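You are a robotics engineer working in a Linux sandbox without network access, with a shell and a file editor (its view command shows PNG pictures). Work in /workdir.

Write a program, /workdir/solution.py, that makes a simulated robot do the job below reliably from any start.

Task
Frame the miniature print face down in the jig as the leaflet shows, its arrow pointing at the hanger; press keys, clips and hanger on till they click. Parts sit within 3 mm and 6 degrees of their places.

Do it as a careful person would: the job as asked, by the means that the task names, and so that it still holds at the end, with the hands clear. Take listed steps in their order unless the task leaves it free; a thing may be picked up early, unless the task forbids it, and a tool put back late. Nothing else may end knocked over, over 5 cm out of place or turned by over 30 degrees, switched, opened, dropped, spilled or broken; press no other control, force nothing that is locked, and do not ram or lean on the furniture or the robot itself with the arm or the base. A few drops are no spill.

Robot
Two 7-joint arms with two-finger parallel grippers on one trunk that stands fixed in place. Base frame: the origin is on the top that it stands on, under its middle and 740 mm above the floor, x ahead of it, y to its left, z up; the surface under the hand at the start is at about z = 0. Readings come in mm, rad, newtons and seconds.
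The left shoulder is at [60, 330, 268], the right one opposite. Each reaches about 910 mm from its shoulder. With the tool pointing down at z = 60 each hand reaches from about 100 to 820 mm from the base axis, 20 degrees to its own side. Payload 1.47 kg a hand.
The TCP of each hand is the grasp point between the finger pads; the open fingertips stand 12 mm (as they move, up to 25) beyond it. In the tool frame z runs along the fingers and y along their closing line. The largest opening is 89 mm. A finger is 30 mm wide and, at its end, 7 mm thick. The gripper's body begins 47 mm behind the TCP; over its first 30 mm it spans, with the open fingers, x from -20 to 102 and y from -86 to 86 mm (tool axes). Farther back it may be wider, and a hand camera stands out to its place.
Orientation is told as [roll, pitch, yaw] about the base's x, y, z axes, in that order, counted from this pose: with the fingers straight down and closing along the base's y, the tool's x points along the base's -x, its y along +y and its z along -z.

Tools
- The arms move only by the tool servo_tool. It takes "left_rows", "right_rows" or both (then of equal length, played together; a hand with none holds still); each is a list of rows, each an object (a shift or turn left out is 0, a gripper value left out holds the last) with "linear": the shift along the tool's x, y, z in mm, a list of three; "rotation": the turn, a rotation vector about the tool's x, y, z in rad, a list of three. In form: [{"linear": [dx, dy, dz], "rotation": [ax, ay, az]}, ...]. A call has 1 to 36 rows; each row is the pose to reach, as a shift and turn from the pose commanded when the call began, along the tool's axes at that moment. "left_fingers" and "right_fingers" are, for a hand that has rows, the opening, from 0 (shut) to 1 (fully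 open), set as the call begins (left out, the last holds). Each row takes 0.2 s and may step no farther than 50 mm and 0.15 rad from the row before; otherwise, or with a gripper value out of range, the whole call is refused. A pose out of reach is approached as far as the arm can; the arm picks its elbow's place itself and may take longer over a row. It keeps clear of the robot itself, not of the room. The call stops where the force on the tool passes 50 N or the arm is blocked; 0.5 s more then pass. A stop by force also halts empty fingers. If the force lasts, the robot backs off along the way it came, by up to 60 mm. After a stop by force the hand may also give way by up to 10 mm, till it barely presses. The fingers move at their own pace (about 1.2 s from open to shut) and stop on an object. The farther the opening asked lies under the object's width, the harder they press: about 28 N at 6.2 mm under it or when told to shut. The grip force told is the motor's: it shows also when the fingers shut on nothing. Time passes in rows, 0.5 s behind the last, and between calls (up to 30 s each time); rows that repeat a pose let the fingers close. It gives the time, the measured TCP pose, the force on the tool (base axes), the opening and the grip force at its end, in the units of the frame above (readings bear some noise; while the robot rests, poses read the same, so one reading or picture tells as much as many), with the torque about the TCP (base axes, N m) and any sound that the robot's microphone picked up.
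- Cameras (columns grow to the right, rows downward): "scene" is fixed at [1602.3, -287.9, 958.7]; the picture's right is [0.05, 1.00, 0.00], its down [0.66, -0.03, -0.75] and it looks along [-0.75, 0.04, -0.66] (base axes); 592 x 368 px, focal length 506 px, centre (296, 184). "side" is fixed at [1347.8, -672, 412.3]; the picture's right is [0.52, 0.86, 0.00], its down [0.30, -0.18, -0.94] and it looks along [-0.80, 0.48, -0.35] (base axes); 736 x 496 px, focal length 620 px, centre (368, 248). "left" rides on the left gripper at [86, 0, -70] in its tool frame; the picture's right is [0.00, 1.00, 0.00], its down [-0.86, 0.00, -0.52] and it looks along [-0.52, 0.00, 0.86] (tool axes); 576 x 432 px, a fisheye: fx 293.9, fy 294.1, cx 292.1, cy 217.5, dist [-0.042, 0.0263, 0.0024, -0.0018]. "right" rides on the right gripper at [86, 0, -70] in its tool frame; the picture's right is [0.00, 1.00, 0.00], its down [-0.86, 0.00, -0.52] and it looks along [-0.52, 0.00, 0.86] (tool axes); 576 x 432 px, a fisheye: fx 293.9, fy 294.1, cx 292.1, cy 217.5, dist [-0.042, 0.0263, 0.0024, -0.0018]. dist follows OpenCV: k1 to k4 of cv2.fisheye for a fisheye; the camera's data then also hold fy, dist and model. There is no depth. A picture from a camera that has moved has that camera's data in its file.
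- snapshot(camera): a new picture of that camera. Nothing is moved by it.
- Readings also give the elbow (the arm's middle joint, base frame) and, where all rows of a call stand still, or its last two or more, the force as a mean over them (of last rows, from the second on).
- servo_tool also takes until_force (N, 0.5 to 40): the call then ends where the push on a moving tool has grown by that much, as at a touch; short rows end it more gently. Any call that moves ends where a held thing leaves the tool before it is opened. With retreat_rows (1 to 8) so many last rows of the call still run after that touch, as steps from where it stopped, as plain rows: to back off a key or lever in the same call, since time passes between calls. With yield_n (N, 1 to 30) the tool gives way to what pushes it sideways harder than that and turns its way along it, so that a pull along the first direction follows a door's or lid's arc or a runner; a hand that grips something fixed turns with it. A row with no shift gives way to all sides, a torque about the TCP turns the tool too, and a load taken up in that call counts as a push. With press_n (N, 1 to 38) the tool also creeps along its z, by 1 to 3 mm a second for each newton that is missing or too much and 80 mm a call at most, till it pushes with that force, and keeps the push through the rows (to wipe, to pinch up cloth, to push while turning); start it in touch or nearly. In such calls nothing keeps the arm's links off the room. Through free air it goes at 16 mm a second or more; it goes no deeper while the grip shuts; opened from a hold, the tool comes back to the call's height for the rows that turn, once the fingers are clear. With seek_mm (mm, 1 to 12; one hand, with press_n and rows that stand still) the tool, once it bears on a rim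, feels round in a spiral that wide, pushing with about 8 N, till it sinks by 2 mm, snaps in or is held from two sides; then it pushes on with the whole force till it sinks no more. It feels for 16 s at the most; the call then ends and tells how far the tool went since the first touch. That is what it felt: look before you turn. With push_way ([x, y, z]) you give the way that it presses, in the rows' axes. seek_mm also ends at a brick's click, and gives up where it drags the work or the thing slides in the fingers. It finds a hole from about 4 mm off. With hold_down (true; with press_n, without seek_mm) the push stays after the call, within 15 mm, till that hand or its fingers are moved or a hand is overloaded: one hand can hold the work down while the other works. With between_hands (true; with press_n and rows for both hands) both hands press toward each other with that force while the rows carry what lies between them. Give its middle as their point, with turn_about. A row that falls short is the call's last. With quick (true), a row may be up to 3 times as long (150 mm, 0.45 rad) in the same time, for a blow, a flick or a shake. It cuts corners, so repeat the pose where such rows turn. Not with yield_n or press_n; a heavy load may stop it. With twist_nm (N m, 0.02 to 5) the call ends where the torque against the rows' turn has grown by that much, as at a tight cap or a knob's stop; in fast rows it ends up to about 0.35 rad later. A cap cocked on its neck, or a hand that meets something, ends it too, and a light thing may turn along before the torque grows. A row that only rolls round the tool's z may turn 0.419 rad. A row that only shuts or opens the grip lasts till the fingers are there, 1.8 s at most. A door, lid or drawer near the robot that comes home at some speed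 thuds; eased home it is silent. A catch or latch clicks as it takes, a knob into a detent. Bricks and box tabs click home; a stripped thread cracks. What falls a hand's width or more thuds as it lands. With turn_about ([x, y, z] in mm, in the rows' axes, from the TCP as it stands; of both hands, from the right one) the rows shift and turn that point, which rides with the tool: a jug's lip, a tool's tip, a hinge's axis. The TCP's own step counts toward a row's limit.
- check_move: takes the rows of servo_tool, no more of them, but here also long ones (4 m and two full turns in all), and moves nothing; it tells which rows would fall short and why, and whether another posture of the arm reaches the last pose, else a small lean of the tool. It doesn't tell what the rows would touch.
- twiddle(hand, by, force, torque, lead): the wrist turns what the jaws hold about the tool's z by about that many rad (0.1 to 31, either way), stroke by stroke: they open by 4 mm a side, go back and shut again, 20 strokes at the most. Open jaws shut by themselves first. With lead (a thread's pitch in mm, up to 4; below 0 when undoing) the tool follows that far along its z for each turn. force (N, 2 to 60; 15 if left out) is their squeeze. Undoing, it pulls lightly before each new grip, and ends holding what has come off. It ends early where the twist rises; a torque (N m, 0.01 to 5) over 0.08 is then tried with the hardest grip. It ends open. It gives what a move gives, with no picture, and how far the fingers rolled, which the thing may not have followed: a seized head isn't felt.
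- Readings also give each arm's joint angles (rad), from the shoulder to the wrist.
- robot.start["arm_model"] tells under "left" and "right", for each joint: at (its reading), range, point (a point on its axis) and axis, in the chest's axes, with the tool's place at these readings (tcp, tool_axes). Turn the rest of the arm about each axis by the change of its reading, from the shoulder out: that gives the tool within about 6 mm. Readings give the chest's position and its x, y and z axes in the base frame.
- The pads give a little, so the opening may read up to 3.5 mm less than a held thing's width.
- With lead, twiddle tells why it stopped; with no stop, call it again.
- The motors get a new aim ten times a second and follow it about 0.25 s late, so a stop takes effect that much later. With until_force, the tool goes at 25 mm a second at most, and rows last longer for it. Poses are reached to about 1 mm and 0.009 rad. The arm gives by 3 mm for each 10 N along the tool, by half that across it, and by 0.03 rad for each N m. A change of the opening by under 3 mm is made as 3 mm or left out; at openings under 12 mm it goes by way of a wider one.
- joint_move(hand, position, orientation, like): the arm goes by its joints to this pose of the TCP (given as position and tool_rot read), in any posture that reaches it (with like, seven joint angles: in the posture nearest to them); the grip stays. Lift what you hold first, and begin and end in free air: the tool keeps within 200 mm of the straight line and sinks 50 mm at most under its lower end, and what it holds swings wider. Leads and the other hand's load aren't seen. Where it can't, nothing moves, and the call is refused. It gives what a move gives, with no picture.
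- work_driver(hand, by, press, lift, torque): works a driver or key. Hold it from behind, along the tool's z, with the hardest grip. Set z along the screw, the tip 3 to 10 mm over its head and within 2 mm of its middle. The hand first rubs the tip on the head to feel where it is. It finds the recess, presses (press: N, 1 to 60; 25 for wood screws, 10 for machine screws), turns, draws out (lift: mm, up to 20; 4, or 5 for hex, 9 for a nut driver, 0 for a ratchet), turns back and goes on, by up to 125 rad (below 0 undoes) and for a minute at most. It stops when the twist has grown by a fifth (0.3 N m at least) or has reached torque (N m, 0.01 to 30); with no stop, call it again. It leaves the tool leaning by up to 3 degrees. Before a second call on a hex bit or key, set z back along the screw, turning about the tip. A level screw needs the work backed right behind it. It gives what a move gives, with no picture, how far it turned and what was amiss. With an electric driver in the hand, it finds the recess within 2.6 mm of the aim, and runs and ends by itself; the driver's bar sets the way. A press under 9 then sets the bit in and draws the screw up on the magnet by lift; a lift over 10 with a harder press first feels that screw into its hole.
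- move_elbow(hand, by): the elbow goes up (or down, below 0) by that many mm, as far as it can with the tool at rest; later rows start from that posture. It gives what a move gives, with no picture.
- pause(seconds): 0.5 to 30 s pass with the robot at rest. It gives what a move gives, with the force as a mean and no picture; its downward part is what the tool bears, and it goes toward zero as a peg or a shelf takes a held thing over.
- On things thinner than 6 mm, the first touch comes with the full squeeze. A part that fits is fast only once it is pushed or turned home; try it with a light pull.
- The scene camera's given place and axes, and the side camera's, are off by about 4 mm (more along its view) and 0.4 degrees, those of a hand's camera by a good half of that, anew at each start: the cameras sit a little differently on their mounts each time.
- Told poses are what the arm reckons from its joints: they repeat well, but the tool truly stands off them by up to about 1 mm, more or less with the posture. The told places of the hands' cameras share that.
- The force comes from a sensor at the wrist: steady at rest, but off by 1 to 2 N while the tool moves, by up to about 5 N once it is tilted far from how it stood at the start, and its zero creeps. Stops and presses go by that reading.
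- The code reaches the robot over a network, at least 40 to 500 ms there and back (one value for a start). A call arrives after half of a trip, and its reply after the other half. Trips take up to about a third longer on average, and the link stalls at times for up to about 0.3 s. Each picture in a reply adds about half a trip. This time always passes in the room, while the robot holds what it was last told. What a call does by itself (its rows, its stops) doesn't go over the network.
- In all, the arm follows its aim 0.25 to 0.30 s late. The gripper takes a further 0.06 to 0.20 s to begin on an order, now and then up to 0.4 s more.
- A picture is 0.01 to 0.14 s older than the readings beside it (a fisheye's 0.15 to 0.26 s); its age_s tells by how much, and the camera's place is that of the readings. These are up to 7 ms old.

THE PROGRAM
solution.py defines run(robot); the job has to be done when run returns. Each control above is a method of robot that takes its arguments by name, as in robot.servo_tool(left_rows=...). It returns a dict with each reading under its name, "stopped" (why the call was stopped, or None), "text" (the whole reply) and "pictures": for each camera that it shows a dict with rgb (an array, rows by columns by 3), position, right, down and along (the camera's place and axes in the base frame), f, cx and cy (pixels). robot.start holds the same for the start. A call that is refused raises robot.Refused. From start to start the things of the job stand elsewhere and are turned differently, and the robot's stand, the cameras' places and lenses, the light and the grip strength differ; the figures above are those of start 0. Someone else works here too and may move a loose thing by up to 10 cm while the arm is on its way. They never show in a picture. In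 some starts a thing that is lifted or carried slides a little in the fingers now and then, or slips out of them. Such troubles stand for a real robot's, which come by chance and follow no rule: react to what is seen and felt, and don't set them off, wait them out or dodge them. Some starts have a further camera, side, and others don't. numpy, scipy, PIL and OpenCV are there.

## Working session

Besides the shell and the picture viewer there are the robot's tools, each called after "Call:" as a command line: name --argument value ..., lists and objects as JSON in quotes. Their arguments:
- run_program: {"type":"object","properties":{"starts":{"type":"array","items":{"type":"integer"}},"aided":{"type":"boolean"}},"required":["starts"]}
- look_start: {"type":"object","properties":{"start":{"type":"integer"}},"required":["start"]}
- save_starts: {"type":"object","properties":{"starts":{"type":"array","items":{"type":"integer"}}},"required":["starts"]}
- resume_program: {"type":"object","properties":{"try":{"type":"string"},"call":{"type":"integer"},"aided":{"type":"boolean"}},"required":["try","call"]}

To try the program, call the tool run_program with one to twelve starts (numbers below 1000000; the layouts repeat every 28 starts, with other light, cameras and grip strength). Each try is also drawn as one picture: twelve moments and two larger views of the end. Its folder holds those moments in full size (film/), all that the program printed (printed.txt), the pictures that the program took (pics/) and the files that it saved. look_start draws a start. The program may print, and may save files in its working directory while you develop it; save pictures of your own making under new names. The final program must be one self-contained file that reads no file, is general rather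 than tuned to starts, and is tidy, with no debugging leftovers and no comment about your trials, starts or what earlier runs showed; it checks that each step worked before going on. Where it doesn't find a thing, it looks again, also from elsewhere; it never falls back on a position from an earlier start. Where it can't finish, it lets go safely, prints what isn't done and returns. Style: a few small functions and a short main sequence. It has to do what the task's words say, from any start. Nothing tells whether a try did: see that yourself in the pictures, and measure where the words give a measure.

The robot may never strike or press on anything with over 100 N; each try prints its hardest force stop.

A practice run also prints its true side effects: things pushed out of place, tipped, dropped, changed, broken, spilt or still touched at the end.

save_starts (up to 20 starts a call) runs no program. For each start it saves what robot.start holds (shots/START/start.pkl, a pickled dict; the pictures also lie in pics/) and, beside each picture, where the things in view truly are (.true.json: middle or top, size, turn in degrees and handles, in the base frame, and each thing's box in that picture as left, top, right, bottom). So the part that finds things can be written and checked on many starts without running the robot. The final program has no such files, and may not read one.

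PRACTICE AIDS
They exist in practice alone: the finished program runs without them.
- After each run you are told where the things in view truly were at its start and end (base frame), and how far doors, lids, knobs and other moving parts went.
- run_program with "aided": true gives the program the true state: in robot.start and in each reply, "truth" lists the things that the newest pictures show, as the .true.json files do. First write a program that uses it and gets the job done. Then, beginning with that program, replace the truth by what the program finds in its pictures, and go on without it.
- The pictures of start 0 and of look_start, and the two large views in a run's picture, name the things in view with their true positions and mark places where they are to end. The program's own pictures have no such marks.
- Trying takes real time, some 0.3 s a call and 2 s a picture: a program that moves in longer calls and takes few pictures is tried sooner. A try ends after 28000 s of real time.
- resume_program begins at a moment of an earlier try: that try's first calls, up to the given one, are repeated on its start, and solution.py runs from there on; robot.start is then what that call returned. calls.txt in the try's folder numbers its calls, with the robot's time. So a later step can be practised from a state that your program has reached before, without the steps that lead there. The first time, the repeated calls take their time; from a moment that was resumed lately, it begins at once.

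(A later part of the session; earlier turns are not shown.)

```bash
cd /workdir/dev; cat p4_arm.py p5_survey.py p6_parts.py
```

```text
# ---------------------------------------------------------------- arms

HAND_TO_TOOL = np.diag([1.0, -1.0, -1.0, 1.0])
ROW_TIME = 0.2
ROOMY = 25.0
SAFE_Z = 66.0
TWISTS = (0.0, -0.5, 0.5, -1.0, -1.5, -1.9)
FINGERTIPS = np.array(list(product((-15, 15), (-40, 40), (-25,))), float)
HAND_BALLS = np.array([(0, 55, 62, 34), (0, -55, 62, 34), (0, 0, 110, 55), (82, 0, 76, 30), (50, 0, 90, 36),
                       (0, 45, 20, 18), (0, -45, 20, 18)], float)


class Arm:
    """One arm: its model, its last readings and the pose that it was last told to take."""

    def __init__(self, robot, side, leaflet):
        self.robot, self.side, self.leaflet = robot, side, leaflet
        self.model = {name: np.array(value) for name, value in robot.start["arm_model"][side].items()}
        self.chest = frame(robot.start["chest position"], np.transpose(robot.start["chest axes"]))
        self.shoulder = apply(self.chest, self.model["point"][0])
        self.clicks = 0
        self._note(robot.start)
        self.goal, self.load, self.held = self.hand, FINGERTIPS, None
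        self.mount, self.offsets = CAMERA_IN_HAND, []

    def _note(self, reply):
        self.text, self.stopped = reply["text"], reply["stopped"]
        self.clicks += any(line.startswith("heard") and ("snap" in line or "click" in line) for line in self.text.splitlines())
        self.joints = np.array(reply[self.side + "_joint angles"])
        self.opening = reply[self.side + "_gripper_width"]
        self.squeeze = reply[self.side + "_finger_force"]
        self.force = np.array(reply[self.side + "_contact_force"])
        roll, pitch, yaw = reply[self.side + "_tool_rot"]
        self.hand = pose(*reply[self.side + "_position"], yaw, pitch, roll) @ pose(yaw=np.pi)

    def _chain(self, joints):
        """Points and axes of the joints, and the hand's pose."""
        link, points, axes = self.chest, [], []
        for point, axis, turn in zip(self.model["point"], self.model["axis"], joints - self.model["at"]):
            points.append(apply(link, point))
            axes.append(link[:3, :3] @ axis)
            rotation = cv2.Rodrigues(axis * turn)[0]
            link = link @ frame(point - rotation @ point, rotation)
        tool = frame(self.model["tcp"], self.model["tool_axes"].T)
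        return np.array(points), np.array(axes), link @ tool @ HAND_TO_TOOL

    def _solve(self, hand, joints):
        """Joint angles for a pose, with the upper arm's twist left as it is. None if out of reach."""
        for _ in range(40):
            points, axes, now = self._chain(joints)
            miss = np.r_[(hand - now)[:3, 3] / 300, cv2.Rodrigues(hand[:3, :3] @ now[:3, :3].T)[0].ravel()]
            if np.linalg.norm(miss) < 1e-3:
                middle = self.model["range"].mean(1)
                joints = middle + wrap(joints - middle)
                inside = (abs(joints - middle) < self.model["range"][:, 1] - middle - 0.06).all()
                return joints if inside and joints[3] > 0.7 else None
            slopes = np.c_[np.cross(axes, now[:3, 3] - points) / 300, axes].T * (np.arange(7) != 2)
            change = slopes.T @ np.linalg.solve(slopes @ slopes.T + 1e-3 * np.eye(6), miss)
            joints = joints + change / max(1, 2 * abs(change).max())
        return None

    def _balls(self, joints):
        """Balls (middle, radius) that enclose the arm and the hand."""
        (shoulder, _, bend, elbow, wrist, _, flange), (_, side, upper, hinge, fore, across, _), hand = self._chain(joints)
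        root = wrist + fore * ((elbow - wrist) @ fore)
        limbs = ((shoulder + 75 * side, shoulder + 65 * side + 85 * upper, 58), (shoulder + 60 * upper, shoulder + 130 * upper, 57),
                 (shoulder + 130 * upper, bend - 20 * upper, 52), (elbow + 15 * hinge, elbow - 70 * hinge, 55),
                 (elbow - 70 * hinge, root + 50 * fore, 55), (root + 50 * fore, wrist, 52),
                 (wrist + 55 * across, wrist - 55 * across, 48), (wrist, flange, 55))
        return np.vstack([np.c_[np.linspace(start, end, 8), np.full(8, radius)] for start, end, radius in limbs]
                         + [np.c_[apply(hand, HAND_BALLS[:, :3]), HAND_BALLS[:, 3]]])

    def clearance(self, joints):
        """Gap between the arm and the leaflet, the trunk's pole or the board."""
        balls = self._balls(joints)
        local = apply(inv(self.leaflet), balls[:, :3])
        nearest = leaflet_points(np.clip(local[:, 1], -LEAFLET_SIZE[0] / 2, LEAFLET_SIZE[0] / 2),
                                 np.clip(local @ leaflet_points(0.0, 1.0), 0, LEAFLET_SIZE[1]))
        gaps = np.min([np.linalg.norm(local - nearest, axis=1), np.hypot(*balls[:, :2].T) - 45], 0) - balls[:, 3]
        return min(gaps.min(), (balls[:-2, 2] - balls[:-2, 3]).min() - BOARD_Z)

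    def posture(self, hand, twists=TWISTS):
        """The elbow-up posture for a pose that keeps clearest of the room, or None."""
        sign = 1 if self.side == "right" else -1
        bearing = np.arctan2(*(hand[:2, 3] - self.shoulder[:2])[::-1])
        best, widest = None, -6.0
        for twist in twists:
            seed = np.array([sign * bearing - twist, 0.3, twist, 1.9, 0, 1.0, sign * wrap(bearing - yaw_of(hand))])
            joints = self._solve(hand, seed)
            if joints is not None and self.clearance(joints) > widest + 1:
                best, widest = joints, self.clearance(joints)
            if widest > ROOMY:
                break
        return best

    def room(self, hand):
        """The clearance at a pose; very low where it is out of reach."""
        joints = self.posture(hand)
        return -1e3 if joints is None else min(self.clearance(joints), ROOMY)

    def glide(self, target, speed=150.0, hold=0, opening=None, **options):
        """Straight move at about that many mm a second, then so many rows at rest."""
        while True:
            move = six_of(inv(self.goal @ HAND_TO_TOOL) @ target @ HAND_TO_TOOL)
            count = int(max(np.linalg.norm(move[:3]) / (speed * ROW_TIME), np.linalg.norm(move[3:]) / 0.13)) + 1
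            shares = np.minimum(np.arange(1, min(count + hold, 36) + 1) / count, 1)
            rows = [{"linear": list(move[:3] * share), "rotation": list(move[3:] * share)} for share in shares]
            fingers = {} if opening is None else {self.side + "_fingers": float(np.clip(opening / FULL_OPEN, 0, 1))}
            self._note(self.robot.servo_tool(**{self.side + "_rows": rows}, **fingers, **options))
            if "press_n" in options or "measured one" in self.text:
                self.goal = self.hand
            elif self.stopped:
                way, gone = (target - self.goal)[:3, 3], (self.hand - self.goal)[:3, 3]
                self.goal = between(self.goal, target, gone @ way / max(way @ way, 1e-6))
            else:
                self.goal = between(self.goal, target, shares[-1])
            if self.stopped or shares[-1] == 1:
                return not self.stopped

    def shift(self, x=0.0, y=0.0, z=0.0, **options):
        return self.glide(pose(x, y, z) @ self.goal, **options)

    def set_opening(self, opening):
        self.glide(self.goal, hold=2 + int(abs(opening - self.opening) / 14), opening=opening)

    def correct(self, target):
        """Goes to a nearby pose by a detour, as the motors ignore steps of under a millimetre."""
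        self.glide(pose(3, 3, 5) @ target @ pose(yaw=0.02))
        self.glide(target, hold=2)

    def touch_down(self, depth):
        """Goes down till the tool touches something, by that much at the most."""
        self.shift(z=-depth, speed=15, until_force=3, hold=1)

    def press(self, *forces):
        """Pushes straight down with each force in turn, till something clicks, and eases off again."""
        clicks = self.clicks
        for force in forces:
            self.glide(self.goal, hold=6, press_n=force, yield_n=1)
            print('  press', force, self.hand[:3, 3], self.force)
            if self.clicks > clicks:
                break
        self.glide(self.goal, hold=5 + int(force / 12), press_n=1, yield_n=1)

    def _lowest(self, hand):
        return apply(hand, self.load)[:, 2].min()

    def travel(self, target, twists=TWISTS, floor=SAFE_Z):
        """Goes to a pose by the joints, with the fingers and their load above the floor height on the way."""
        for rise in (0, 20, 45, 80, 130, 200, 300):
            start, end = (raised(place, max(0, floor + rise - self._lowest(place))) for place in (self.goal, target))
            first, last = self._solve(start, self.joints), self.posture(end, twists)
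            if last is None:
                continue
            path = np.linspace(self.joints if first is None else first, last, 16)[1:]
            least = min(self.clearance(path[0]), self.clearance(last), ROOMY) - 4
            if all(self._lowest(self._chain(joints)[2]) > floor - 6 and self.clearance(joints) > least for joints in path):
                break
        else:
            raise Trouble("no clear way for the %s arm" % self.side)
        if start[2, 3] > self.goal[2, 3] + 1:
            self.glide(start)
        angles = Rotation.from_matrix((end @ pose(yaw=np.pi))[:3, :3]).as_euler("xyz")
        try:
            self._note(self.robot.joint_move(hand=self.side, position=list(end[:3, 3]), orientation=list(angles), like=list(last)))
            self.goal = self.hand if self.stopped else end
        except self.robot.Refused as e:
            print('  refused', e, self.joints, last)
            self.glide(end)
        if self.stopped or not self.glide(target, hold=2):
            raise Trouble("the %s arm was stopped on its way" % self.side)

    def look(self):
        """A picture. The camera's told place is steadier than the hand's, but stands off it by a fixed shift."""
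        picture = self.robot.snapshot(camera=self.side)["pictures"][self.side]
        self.offsets.append((camera_place(picture) @ inv(CAMERA_IN_HAND) - self.hand)[:3, 3])
        return View(picture, self.mount, self.opening, np.mean(self.offsets, 0))


def camera_pose(point, distance, yaw, lean):
    """Hand pose whose camera looks at the point from the side that yaw tells, leaning so far from the vertical."""
    hand = pose(yaw=yaw, pitch=lean - np.arcsin(-CAMERA_IN_HAND[0, 2]))
    camera = hand @ CAMERA_IN_HAND
    return pose(*(point - camera[:3, 3] - distance * camera[:3, 2])) @ hand


# ---------------------------------------------------------------- looking around

def view_of(arm, point, distance, yaw, lean):
    """A picture of the point, from the wanted side or from the nearest one that the arm has room for."""
    options = [camera_pose(point, distance, yaw + turn, lean + more)
               for more in (0, -0.2) for turn in (0, 0.4, -0.4, 0.9, -0.9, 1.6, -1.6)]
    arm.travel(max(options, key=lambda hand: min(arm.room(hand), 15)))
    return arm.look()


def calibrate(arm, jig):
    """Finds the jig exactly, and how the camera sits on the hand, from pictures of the jig from all sides."""
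    middle = apply(jig, (0, 0, PLATE_H))
    views = [view_of(arm, middle, 180, yaw_of(jig) + turn, 0.45) for turn in np.arange(-2, 2) * np.pi / 2]
    jig = fit(views, JIG, jig, (6, 6, 0, 0, 0, 0.02)).place
    for reach in (7.0, 5.0, 3.0, 2.0, 1.5, 1.5):
        rows = []
        for view in views:
            view.place = view.hand @ arm.mount
            strength, slopes = edge_profiles(view, JIG, jig, (), reach)
            link = inv(jig) @ view.place
            by_mount = np.array([six_of(link @ step(-move) @ inv(link)) / 1e-4 for move in np.eye(6) * 1e-4]).T
            rows.append(np.c_[slopes[:, [0, 1, 5]], slopes @ by_mount, np.transpose(nearest_edges(strength, reach))])
        rows = np.vstack(rows)
        change = robust_solve(rows[:, :9], rows[:, 9], rows[:, 10], reach, np.array([9, 9, 0.1, 3, 3, 3, 0.01, 0.01, 0.01]))
        jig, arm.mount = jig @ pose(change[0], change[1], yaw=change[2]), arm.mount @ step(change[3:])
    return jig


def survey_views(arm, jig, turn):
    spots = [(-50, y) for y in (50, 190, 330)] + [(100, y) for y in (330, 190, 50, -100, -250)] + [(-50, -250), (-50, -100)]
    return [view_of(arm, apply(jig, (x, y, 0)), 250, yaw_of(jig) - np.pi / 2 + turn, 0.15) for x, y in spots]


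# ---------------------------------------------------------------- the parts

def near(value, middle, width):
    return ramp(abs(value - middle), 1.6 * width, 0.6 * width)


def rail_colour(bright, red, yellow, glare):
    return ramp(yellow, 0.22, 0.32) * ramp(yellow - 1.5 * red, 0.32, 0.22)


def key_colour(bright, red, yellow, glare):
    return ramp(bright, -0.3, -0.6) * ramp(red, -0.02, 0.06) * near(yellow, 0.0, 0.14)


def brass_colour(bright, red, yellow, glare):
    return np.maximum(ramp(yellow - 1.5 * red, 0.17, 0.36) * ramp(yellow, 0.05, 0.2), glare)


def pane_colour(bright, red, yellow, glare):
    return near(red, -0.135, 0.06) * near(yellow, -0.07, 0.06) * near(bright, -0.1, 0.3)


def teal_colour(bright, red, yellow, glare):
    return ramp(red, -0.25, -0.4)


def print_colour(bright, red, yellow, glare):
    white = ramp(bright, 0.0, 0.15) * ramp(red + yellow, -0.15, -0.3)
    return np.max([teal_colour(bright, red, yellow, glare), white, ramp(red, 0.2, 0.35)], 0)


def backing_colour(bright, red, yellow, glare):
    return near(red, 0.14, 0.07) * near(yellow, 0.2, 0.08)


@dataclass(eq=False)
class Kind:
    """What a part looks like and how it may be held: by a grip to fit it, by a tow to draw it nearer.
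    Each is a place along the part, the hand's yaw, the fingertips' height and the width between them."""
    name: str
    shape: Shape
    colour: object
    grips: list = ()
    tows: list = ()


def both_ways(grips):
    return [(x, yaw + turn, tip, width) for x, yaw, tip, width in grips for turn in (0, np.pi)]


def all_round(tip, width):
    return [(0, yaw, tip, width) for yaw in np.arange(-8, 8) * np.pi / 8]


def rail_kind(name, half, shifts):
    return Kind(name, rail_shape(half), rail_colour, both_ways((x, 0, 9.5, 30) for x in shifts),
                both_ways((x, 0, 5, 30) for x in shifts + (half - 36, 36 - half)) + all_round(RAIL_H - 0.3, 4.4))


def sheet_kind(name, shape, colour, tip):
    return Kind(name, shape, colour, [(x * side, np.pi * (side < 0), tip, 55) for x in (-20, 0, -38, 20, 38) for side in (1, -1)],
                both_ways([(0, 0, tip, 55)]))


SHEET = box(60, 27.5)
BACKING_H = 8.0
HANGER_PINS = [(34.0, 12.0), (34.0, -12.0)]
LONG_RAIL = rail_kind("long rail", 90.4, (0, 15, -15, 30, -30))
SHORT_RAIL = rail_kind("short rail", 57.8, (0, 9, -9))
KEY_OUTLINE = [(9.25, 5.75), (0, 2.9), (-9.25, 5.75), (-9.25, -5.75), (0, -2.9), (9.25, -5.75)]
KEY = Kind("key", Shape([(KEY_OUTLINE, 0, 14)], period=np.pi, spacing=1.2), key_colour,
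           *(both_ways([(0, 0, tip, 11.5), (0, np.pi / 2, tip, 18.5)]) for tip in (7.5, 3)))
PANE = sheet_kind("pane", Shape([(SHEET, 0, 2)], period=np.pi), pane_colour, -1.2)
MAT = sheet_kind("mat", Shape([(SHEET, 0, 2)], [(box(47.2, 17.2), 0, 2)], np.pi), teal_colour, -1.2)
PRINT = sheet_kind("print", PANE.shape, print_colour, -1.2)
BACKING = sheet_kind("backing", Shape([(SHEET, 0, BACKING_H)] + [(disc(2.2, *pin), BACKING_H, 12) for pin in HANGER_PINS], period=np.pi,
                                      skip=lambda points: (abs(points[:, 0]) < 50) & (abs(points[:, 1]) < 20)),
                     backing_colour, 3.0)
CLIP = Kind("clip", Shape([(np.vstack([disc(6)[5:16], disc(4, 21)[15:], disc(4, 21)[:6]]), 0, 2), (disc(6), 0, 10.3),
                           (disc(5), 10.3, 12)], spacing=1.2),
            brass_colour, all_round(4.5, 12), all_round(3, 12))
HANGER = Kind("hanger", Shape([(box(17.9, 5.9), 7, 10), (disc(5.9, 12), 0, 7), (disc(5.9, -12), 0, 7)], period=np.pi, spacing=1.2),
              brass_colour, both_ways([(0, 0, 3, 12)]), both_ways([(0, 0, 3, 12), (0, np.pi / 2, 3, 35.5)]))
BLOCK = Kind("block", Shape([(box(17.5, 6), 0, 8)], period=np.pi), backing_colour)
PLATE = Kind("jig", JIG, None)
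RAILS, SHEETS = (LONG_RAIL, SHORT_RAIL), (PANE, MAT, PRINT, BACKING)
KIT = {LONG_RAIL: 2, SHORT_RAIL: 2, BACKING: 1, MAT: 1, PRINT: 1, PANE: 1, HANGER: 1, CLIP: 4, KEY: 4, BLOCK: 8}

RAIL_SEATS = [(LONG_RAIL, pose(0, -43, PLATE_H)), (LONG_RAIL, pose(0, 43, PLATE_H, np.pi)),
              (SHORT_RAIL, pose(75.5, 0, PLATE_H, np.pi / 2)), (SHORT_RAIL, pose(-75.5, 0, PLATE_H, -np.pi / 2))]
KEY_SEATS = [pose(75.5 * x, 43 * y, PLATE_H + RAIL_H - 14, -x * y * np.pi / 4) for x, y in ((1, 1), (-1, -1), (1, -1), (-1, 1))]
SHEET_SEATS = {kind: pose(z=PLATE_H + LIP_H + 2 * layer, yaw=np.pi) for layer, kind in enumerate(SHEETS)}
CLIP_SEATS = [seat @ pose(z=RAIL_H, yaw=np.pi / 2) for _, seat in RAIL_SEATS]
HANGER_SEAT = SHEET_SEATS[BACKING] @ pose(HANGER_PINS[0][0], 0, BACKING_H, np.pi / 2)
FRAME = Shape([(box(90.5, 58), 0, RAIL_H)],
              [(outline, 0, RAIL_H) for outline in [box(60.5, 28)] + [apply(seat, np.c_[KEY_OUTLINE, np.zeros(6)])[:, :2] for seat in KEY_SEATS]],
              skip=lambda points: points[:, 2] < RAIL_H)


@dataclass(eq=False)
class Part:
    kind: Kind
    place: np.ndarray
    score: float = 0.0


def tints(view, jig):
    """Brightness, redness and yellowness of each pixel, measured against the board's own colour, and its glare."""
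    logs = np.log(cv2.GaussianBlur(view.rgb, (0, 0), 0.7) + 8)
    points = ground(pose(BOARD_SHIFT), BOARD_HALF, 0, 5.0).reshape(-1, 3)
    points = apply(jig, points[(abs(points[:, 0]) > 115) | (abs(points[:, 1]) > 85)])
    seen = read(logs, view.project(points[view.sees(points)]))
    red, green, blue = np.moveaxis(logs - (np.median(seen, 0) if len(seen) else 0), -1, 0)
    return np.float32([(red + green + blue) / 3, red - green, green - blue, ramp(view.rgb[..., :2].min(2), 238, 250)])


def best_views(views, point, count):
    seeing = [view for view in views if view.sees(point + np.array([(0, 0, 0), (12, 12, 0), (-12, -12, 0)])).all()]
    return sorted(seeing, key=lambda view: np.linalg.norm(view.place[:3, 3] - point))[:count]


def on_board(points, jig, margin=0.0):
    return (abs(apply(inv(jig @ pose(BOARD_SHIFT)), points)[..., :2]) < np.subtract(BOARD_HALF, margin)).all(-1)


def candidates(kind, views, jig, count):
    """Places on and around the board that look like the kind of part, the likeliest first."""
    shape = kind.shape
    level = BOARD_Z + (8 if kind in SHEETS else 0.55 * shape.height)
    points = ground(jig @ pose(BOARD_SHIFT), np.add(BOARD_HALF, 50), level, 1.0 if shape.radius < 30 else 2.0)
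    evidence = top_view(views, [kind.colour(*tints(view, jig)) for view in views], points)[0]
    if kind is PRINT:
        evidence *= on_board(points, jig, 6)
    found = []
    for score, place in matches(evidence, points, shape, 5, count):
        nearby = best_views(views, raised(place, BOARD_Z)[:3, 3], 4)
        if nearby and score > 0.25:
            best = settle(kind, nearby, raised(place, BOARD_Z), jig)
            if best.support > 0.55 and score * best.support > 0.28:
                found.append(Part(kind, best.place, score * best.support))
                found[-1].info = (score, best.support)
    return sorted(found, key=lambda part: -part.score)


def settle(kind, views, place, jig):
    """Fits a part that was found by its colour, either way round and at whatever height and slant it lies."""
    turn = 7 / kind.shape.radius
    guesses = [(pose(z=5), (5, 5, 7, 0, 0, turn))] if kind in SHEETS else [(pose(), (5, 5, 1, 0, 0, turn))]
    if JIG.contains(apply(inv(jig), place[:3, 3] + (0, 0, 5))):
        guesses += [(pose(z=z), (8, 8, 7, 0.1, 0.08, turn)) for z in (PLATE_H + 3, PLATE_H + RAIL_H - 3)]
    elif kind in SHEETS:
        guesses += [(pose(z=7, roll=roll, pitch=pitch), (5, 5, 6, 0.12, 0.07, turn))
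                    for roll, pitch in ((0, 0), (0.2, 0), (-0.2, 0), (0, 0.12), (0, -0.12))]
    if kind in RAILS:
        guesses += [(guess @ pose(y=7, yaw=np.pi), spread) for guess, spread in guesses]
    fits = [fit(views, kind.shape, place @ guess, spread) for guess, spread in guesses]
    best = max(fits, key=lambda found: found.support - 0.03 * (tilt_of(found.place) > 1e-3))
    for level in (BOARD_Z, BOARD_Z + BLOCK.shape.height):
        if tilt_of(best.place) < 0.025 and abs(best.place[2, 3] - level) < 1.6:
            best.place = pose(*best.place[:2, 3], level, yaw_of(best.place))
    return best


def footprint(part, cell=2.0):
    shape = part.kind.shape
    points = ground(pose(), (shape.radius,) * 2, 0, cell).reshape(-1, 3)
    return apply(part.place, points[np.isfinite(shape.span(points)[1])])


def overlap(first, second):
    """Share of the first part's footprint that lies over or under the second."""
    return np.isfinite(second.kind.shape.span(apply(inv(second.place), footprint(first)))[1]).mean()


def merged(parts, origin):
    """One shape, in the origin's frame, of parts that stand upright."""
    prisms, edges = [], []
    for part in parts:
        link, shape = inv(origin) @ part.place, part.kind.shape
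        prisms += [(apply(link, np.c_[outline, 0 * outline[:, 0]])[:, :2], low + link[2, 3], high + link[2, 3])
                   for outline, low, high in shape.prisms]
        edges.append(np.c_[apply(link, shape.edges[:, :3]), (shape.edges[:, 3:].reshape(-1, 3) @ link[:3, :3].T).reshape(-1, 9)])
    shape = Shape(prisms, spacing=100)
    shape.edges = np.vstack(edges)
    return shape


def log_colours(view, place, points):
    return np.log(read(view.rgb, view.project(apply(place, points))) + 8)


def shows_picture(view, place):
    """Whether the print lies with its picture up: the picture's ground is teal, the back is white."""
    colours = log_colours(view, place, ground(pose(), (45, 18), 2, 2.0))
    return np.mean(colours[..., 1] - colours[..., 0] > 0.3) > 0.25


def top_end(kind, view, place):
    """The pose of the print or the backing with x toward the arrow's head or the hanger's pins."""
    def mark(way):
        if kind is PRINT:
            colours = log_colours(view, way, np.vstack([ground(pose(25, y), (20, 2), 2, 1.0) for y in (9, -9)]))
            return np.mean(colours[..., 2] - colours[..., 0] > 0.3)
        patches = [log_colours(view, way, ground(pose(*pin), (5, 5), 8, 0.4)).reshape(-1, 3) for pin in HANGER_PINS]
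        return np.mean([np.percentile(np.linalg.norm(patch - np.median(patch, 0), axis=1), 95) for patch in patches])

    ways = sorted(((mark(way), way) for way in (place, place @ pose(yaw=np.pi))), key=lambda pair: pair[0])
    print('  top end', kind.name, ways[0][0], ways[1][0])
    if ways[1][0] < 1.5 * ways[0][0] + 0.03:
        raise Trouble("the %s's top end can't be told" % kind.name)
    return ways[1][1]
```

```bash
cd /workdir/dev; cat p7_bench.py
```

```text
# ---------------------------------------------------------------- the bench

LEFT_PARK = pose(350, 330, 330, yaw=-0.6 * np.pi)
HOVER = 50.0
TILTS = (0.0, 0.3, 0.5, 0.7, 0.9)


class Bench:
    """The two arms, the jig and all that is known about the parts."""

    def __init__(self, robot):
        views = [View(picture, opening=FULL_OPEN if name in ("left", "right") else None)
                 for name, picture in robot.start["pictures"].items()]
        self.jig = find_jig(views)
        leaflet = find_leaflet(views, self.jig)
        self.right, self.left = Arm(robot, "right", leaflet), Arm(robot, "left", leaflet)
        self.left.travel(LEFT_PARK, floor=170)
        self.jig = calibrate(self.right, self.jig)
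        self.fitted, self.loose, self.surveys = [Part(PLATE, self.jig)], [], 0

    def survey(self):
        """Looks over the whole board, each time from another side, and lists the loose parts."""
        self.right.set_opening(FULL_OPEN)
        views = survey_views(self.right, self.jig, (0, 1.3, -0.8, 2.4)[self.surveys % 4])
        self.surveys += 1
        self.loose = []
        for kind, count in KIT.items():
            count -= sum(part.kind is kind for part in self.fitted)
            for part in candidates(kind, views, self.jig, KIT[kind] + 5) if count else ():
                if count and not any(mistaken(part, other) for other in self.around(part)):
                    self.loose.append(part)
                    count -= 1
        print('survey', ' '.join('%s:%.2f' % (p.kind.name[:5], p.score) for p in self.loose))

    def around(self, part):
        return [other for other in self.loose + self.fitted if other is not part
                and apart(other.place, part.place) < other.kind.shape.radius + part.kind.shape.radius + 70]

    def covers(self, part):
        """The loose parts that lie on this one."""
        return [other for other in self.around(part) if other in self.loose and other.kind is not BLOCK
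                and overlap(part, other) > 0.01 and rests_on(other, part)]

    def frame_parts(self, kinds):
        return [part for part in self.fitted if part.kind in kinds]


def rests_on(upper, lower):
    points = footprint(upper)
    local = apply(inv(lower.place), points)
    top = lower.kind.shape.span(local)[1]
    return np.isfinite(top).any() and np.median((local[:, 2] - top)[np.isfinite(top)]) > -0.5 * lower.kind.shape.height - 1


def mistaken(part, other):
    """Whether a find is just another look at a part that is known already."""
    return overlap(part, other) > 0.3 and not (rests_on(part, other) and part.place[2, 3] > other.place[2, 3] + 5)


# ---------------------------------------------------------------- choosing grips and free spots

@dataclass
class Grip:
    """The hand's pose in a part's frame, the part's width there, and how awkward that is."""
    hand: np.ndarray
    width: float
    cost: float = 0.0


def grip_at(x, yaw, tip, width, tilt=0.0):
    """A tilted hand pinches with the fingers' lower corner."""
    corner = pose(-5 / np.tan(2 * tilt), pitch=-tilt) @ pose(15) if tilt else pose()
    return Grip(pose(x, 0, tip, yaw) @ corner @ pose(z=tip_depth(width)), width)


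def finger_room(hand, width, others, spare=3.0):
    """How far the fingers, opened by the spare on each side, stay from other parts; negative where they hit one."""
    for margin in (0.5, 2, 4, 6):
        slabs = [(15, width / 2, 7, 0), (15, width / 2, 7, 8), (9, width / 2, 14, 13), (18, width / 2, 21, 32), (22, 0, 70, 68)]
        points = np.array([(x, side * y, up - tip_depth(width)) for half, inner, thick, up in slabs for side in (1, -1)
                           for x in np.linspace(-half - margin, half + margin, 11)
                           for y in np.linspace(inner + 1, inner + spare + thick + margin, 6)])
        points = apply(hand, points)
        for other in others:
            local = apply(inv(other.place), points)
            if (local[:, 2] < other.kind.shape.span(local)[1] + 0.2).any():
                return margin - 2
    return 6


def awkwardness(arm, hand):
    """A cost for lack of room, at a pose and on the way down to it."""
    return 0.6 * (ROOMY - min(arm.room(hand), arm.room(raised(hand, HOVER))))


def best_grip(bench, arm, part, grips, seats=()):
    """The least awkward of the grips, for taking the part and bringing it to one of the seats; or None."""
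    best = None
    for grip in sorted(grips, key=lambda grip: grip.cost):
        if best and grip.cost >= best.cost:
            break
        fingers = finger_room(part.place @ grip.hand, grip.width, bench.around(part))
        cost = grip.cost + 1.5 * (6 - fingers)
        if fingers < 0 or (best and cost >= best.cost):
            continue
        cost += awkwardness(arm, part.place @ grip.hand)
        if cost < 100:
            cost += min([awkwardness(arm, seat @ grip.hand) for seat in seats] or [0])
        if cost < (best.cost if best else 100):
            best = Grip(grip.hand, grip.width, cost)
    return best


def fitting_grips(kind):
    grips = [grip_at(*grip) for grip in kind.grips]
    for grip in grips:
        ahead = inv(grip.hand)[0, 3] - (20 if kind in SHEETS else 0)
        grip.cost = 0.12 * abs(ahead) + 3 * abs(wrap(yaw_of(grip.hand), kind.shape.period if kind is CLIP else np.pi))
    return grips


def towing_grips(arm, part):
    """Grips for which the hand may lean outward, so as to reach far."""
    outward = np.arctan2(*(part.place[:2, 3] - arm.shoulder[:2])[::-1])
    grips = []
    for tow, tilt in product(part.kind.tows, TILTS[:1] if part.kind in SHEETS else TILTS):
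        turn = abs(wrap(yaw_of(part.place) + tow[1] - outward))
        if not tilt or turn < 1.3:
            grips.append(grip_at(*tow, tilt))
            grips[-1].cost = 3 * tilt + tilt * turn + 0.1 * abs(tow[0]) + 9 * (tow[3] < 5)
    return grips


def free_spot(bench, arm, part, grip):
    """A place on the board where the part can be put down, and taken up again with the hand upright."""
    others = [other for other in bench.loose + bench.fitted if other is not part]
    taken = cKDTree(np.vstack([footprint(other, 4.0) for other in others])[:, :2])
    outline = footprint(Part(part.kind, pose()), 4.0)
    spots = []
    for x, y in ground(bench.jig @ pose(BOARD_SHIFT), BOARD_HALF, 0, 15.0).reshape(-1, 3)[:, :2]:
        for turn in (0, 0.4, -0.4, 0.8, -0.8, 1.2, -1.2, 1.57) if part.kind.shape.radius > 30 else (0,):
            spot = pose(x, y, BOARD_Z, yaw_of(part.place) + turn)
            points = apply(spot, outline)
            gap = taken.query(points[:, :2], distance_upper_bound=35)[0].min() if on_board(points, bench.jig, 12).all() else 0
            if gap > 8:
                reach = abs(np.hypot(*(spot[:2, 3] - arm.shoulder[:2])) - 500)
                spots.append((max(35 - gap, 0) + 0.1 * max(reach - 90, 0) + 0.02 * apart(spot, part.place) + abs(turn), spot))
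    for _, spot in sorted(spots, key=lambda pair: pair[0])[:40]:
        there = Part(part.kind, spot)
        if awkwardness(arm, spot @ grip.hand) < 3 and finger_room(spot @ grip.hand, grip.width, others) > 1:
            again = best_grip(bench, arm, there, fitting_grips(part.kind))
            if again and again.cost < 5:
                return spot
    raise Trouble("no free spot for the %s" % part.kind.name)


# ---------------------------------------------------------------- handling one part

@dataclass
class Held:
    """A part in a hand, its pose in the hand's frame and its width between the fingers."""
    arm: Arm
    part: Part
    in_hand: np.ndarray
    width: float

    def __post_init__(self):
        shape = self.part.kind.shape
        corners = np.array(list(product(*zip([*shape.low, 0], [*shape.high, shape.height]))))
        self.arm.load, self.arm.held = np.vstack([FINGERTIPS, apply(self.in_hand, corners)]), self

    def hand_for(self, place):
        return place @ inv(self.in_hand)

    def height_over(self, place):
        return (self.arm.hand @ self.in_hand - place)[2, 3]

    def still_held(self):
        return abs(self.arm.opening - self.width) < 4 and self.arm.squeeze > 4

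    def check(self):
        if not self.still_held():
            raise Trouble("the %s is not in the fingers" % self.part.kind.name)

    def release(self, spare=3.5):
        self.arm.set_opening(self.width + 2 * spare)
        self.arm.load, self.arm.held = FINGERTIPS, None


def shut_on(arm, kind, width):
    """Sheets are held lightly, lest they buckle."""
    arm.set_opening(width - 2 if kind in (PANE, MAT, PRINT) else max(width - 7, 0))


def pick(bench, arm, part, grip):
    """Looks at the part once more, takes it and lifts it."""
    kind, others = part.kind, bench.around(part)
    arm.travel(raised(part.place @ grip.hand, HOVER))
    arm.set_opening(min(grip.width + 45, FULL_OPEN))
    above = [(other.kind.shape, other.place) for other in others if other.place[2, 3] >= part.place[2, 3] - 3]
    seen = fit([arm.look()], kind.shape, part.place, (5, 5, 0.5 if arm is bench.right else 3, 0, 0, 4 / kind.shape.radius), above)
    print('  pick', kind.name, 'support %.2f' % seen.support, six_of(inv(part.place) @ seen.place)[[0, 1, 2, 5]], 'cost %.1f tilt %.1f width %d' % (grip.cost, tilt_of(grip.hand), grip.width), 'twist', arm.joints[2])
    if seen.support < 0.5:
        raise Trouble("the %s is not where it was" % kind.name)
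    if arm is bench.right:
        part.place = seen.place
    hand = part.place @ grip.hand
    spare = 3 + np.clip(finger_room(hand, grip.width, others) - 1.5, 0, 4)
    arm.glide(raised(hand, 22), opening=grip.width + 2 * spare, hold=4)
    arm.glide(hand, speed=25, until_force=4, hold=1)
    if arm.hand[2, 3] > hand[2, 3] + 2:
        raise Trouble("the fingers met something beside the %s" % kind.name)
    shut_on(arm, kind, grip.width)
    print('  grip', arm.opening, arm.squeeze, (arm.hand - hand)[:3, 3], 'twist', arm.joints[2])
    held = Held(arm, part, inv(arm.hand) @ part.place, grip.width)
    held.in_hand[1, 3] = inv(grip.hand)[1, 3]
    held.check()
    bench.loose.remove(part)
    arm.shift(z=HOVER, speed=80)
    held.check()
    return held


def put_down(bench, held):
    """Sets the held part on a free spot of the board."""
    arm, part = held.arm, held.part
    part.place = arm.hand @ held.in_hand
    spot = free_spot(bench, arm, part, Grip(inv(held.in_hand), held.width))
    arm.travel(held.hand_for(raised(spot, 20)))
    held.check()
    arm.touch_down(22)
    print('  put down', (inv(bench.jig) @ spot)[:2, 3], held.height_over(spot))
    held.release(5)
    arm.shift(z=HOVER)
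    part.place = spot
    bench.loose.append(part)


def move_away(bench, part):
    """Takes a part that is in the way, or too far off, to a free spot within easy reach."""
    grip = best_grip(bench, bench.right, part, towing_grips(bench.right, part) + fitting_grips(part.kind))
    if grip is None:
        raise Trouble("the %s can't be got at" % part.kind.name)
    put_down(bench, pick(bench, bench.right, part, grip))


def take(bench, arm, kind, seats, grips):
    """Takes the handiest loose part of the kind, first clearing what lies on it or drawing it nearer."""
    for _ in range(4):
        parts = [part for part in bench.loose if part.kind is kind]
        free = [part for part in parts if not bench.covers(part)]
        options = [(best_grip(bench, arm, part, grips, seats), part) for part in free]
        grip, part = min(options, key=lambda option: option[0].cost if option[0] else np.inf, default=(None, None))
        if grip and (grip.cost < 10 or kind in SHEETS or arm.room(part.place @ grip.hand) > 15):
            return pick(bench, arm, part, grip)
        tows = [(best_grip(bench, bench.right, part, towing_grips(bench.right, part)), part) for part in free]
        if any(tow for tow, _ in tows):
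            move_away(bench, min(tows, key=lambda option: option[0].cost if option[0] else np.inf)[1])
        else:
            move_away(bench, obstacle(bench, kind, parts))
            bench.survey()
    raise Trouble("no %s can be got at" % kind.name)


def obstacle(bench, kind, parts):
    """The loose part that is most in the way of these. Where none was found, the backing may hide one."""
    movable = [other for other in bench.loose if other.kind is not BLOCK and not bench.covers(other)]
    if parts:
        near_by = [other for other in movable if other in bench.around(parts[0])]
        gaps = [cKDTree(footprint(other)[:, :2]).query(footprint(parts[0])[:, :2])[0].min() for other in near_by]
        suspects = [near_by[np.argmin(gaps)]] if near_by and min(gaps) < 25 else []
    else:
        suspects = [other for other in movable if other.kind is BACKING]
    if not suspects:
        raise Trouble("no %s is in sight and free" % kind.name)
    return suspects[0]
```

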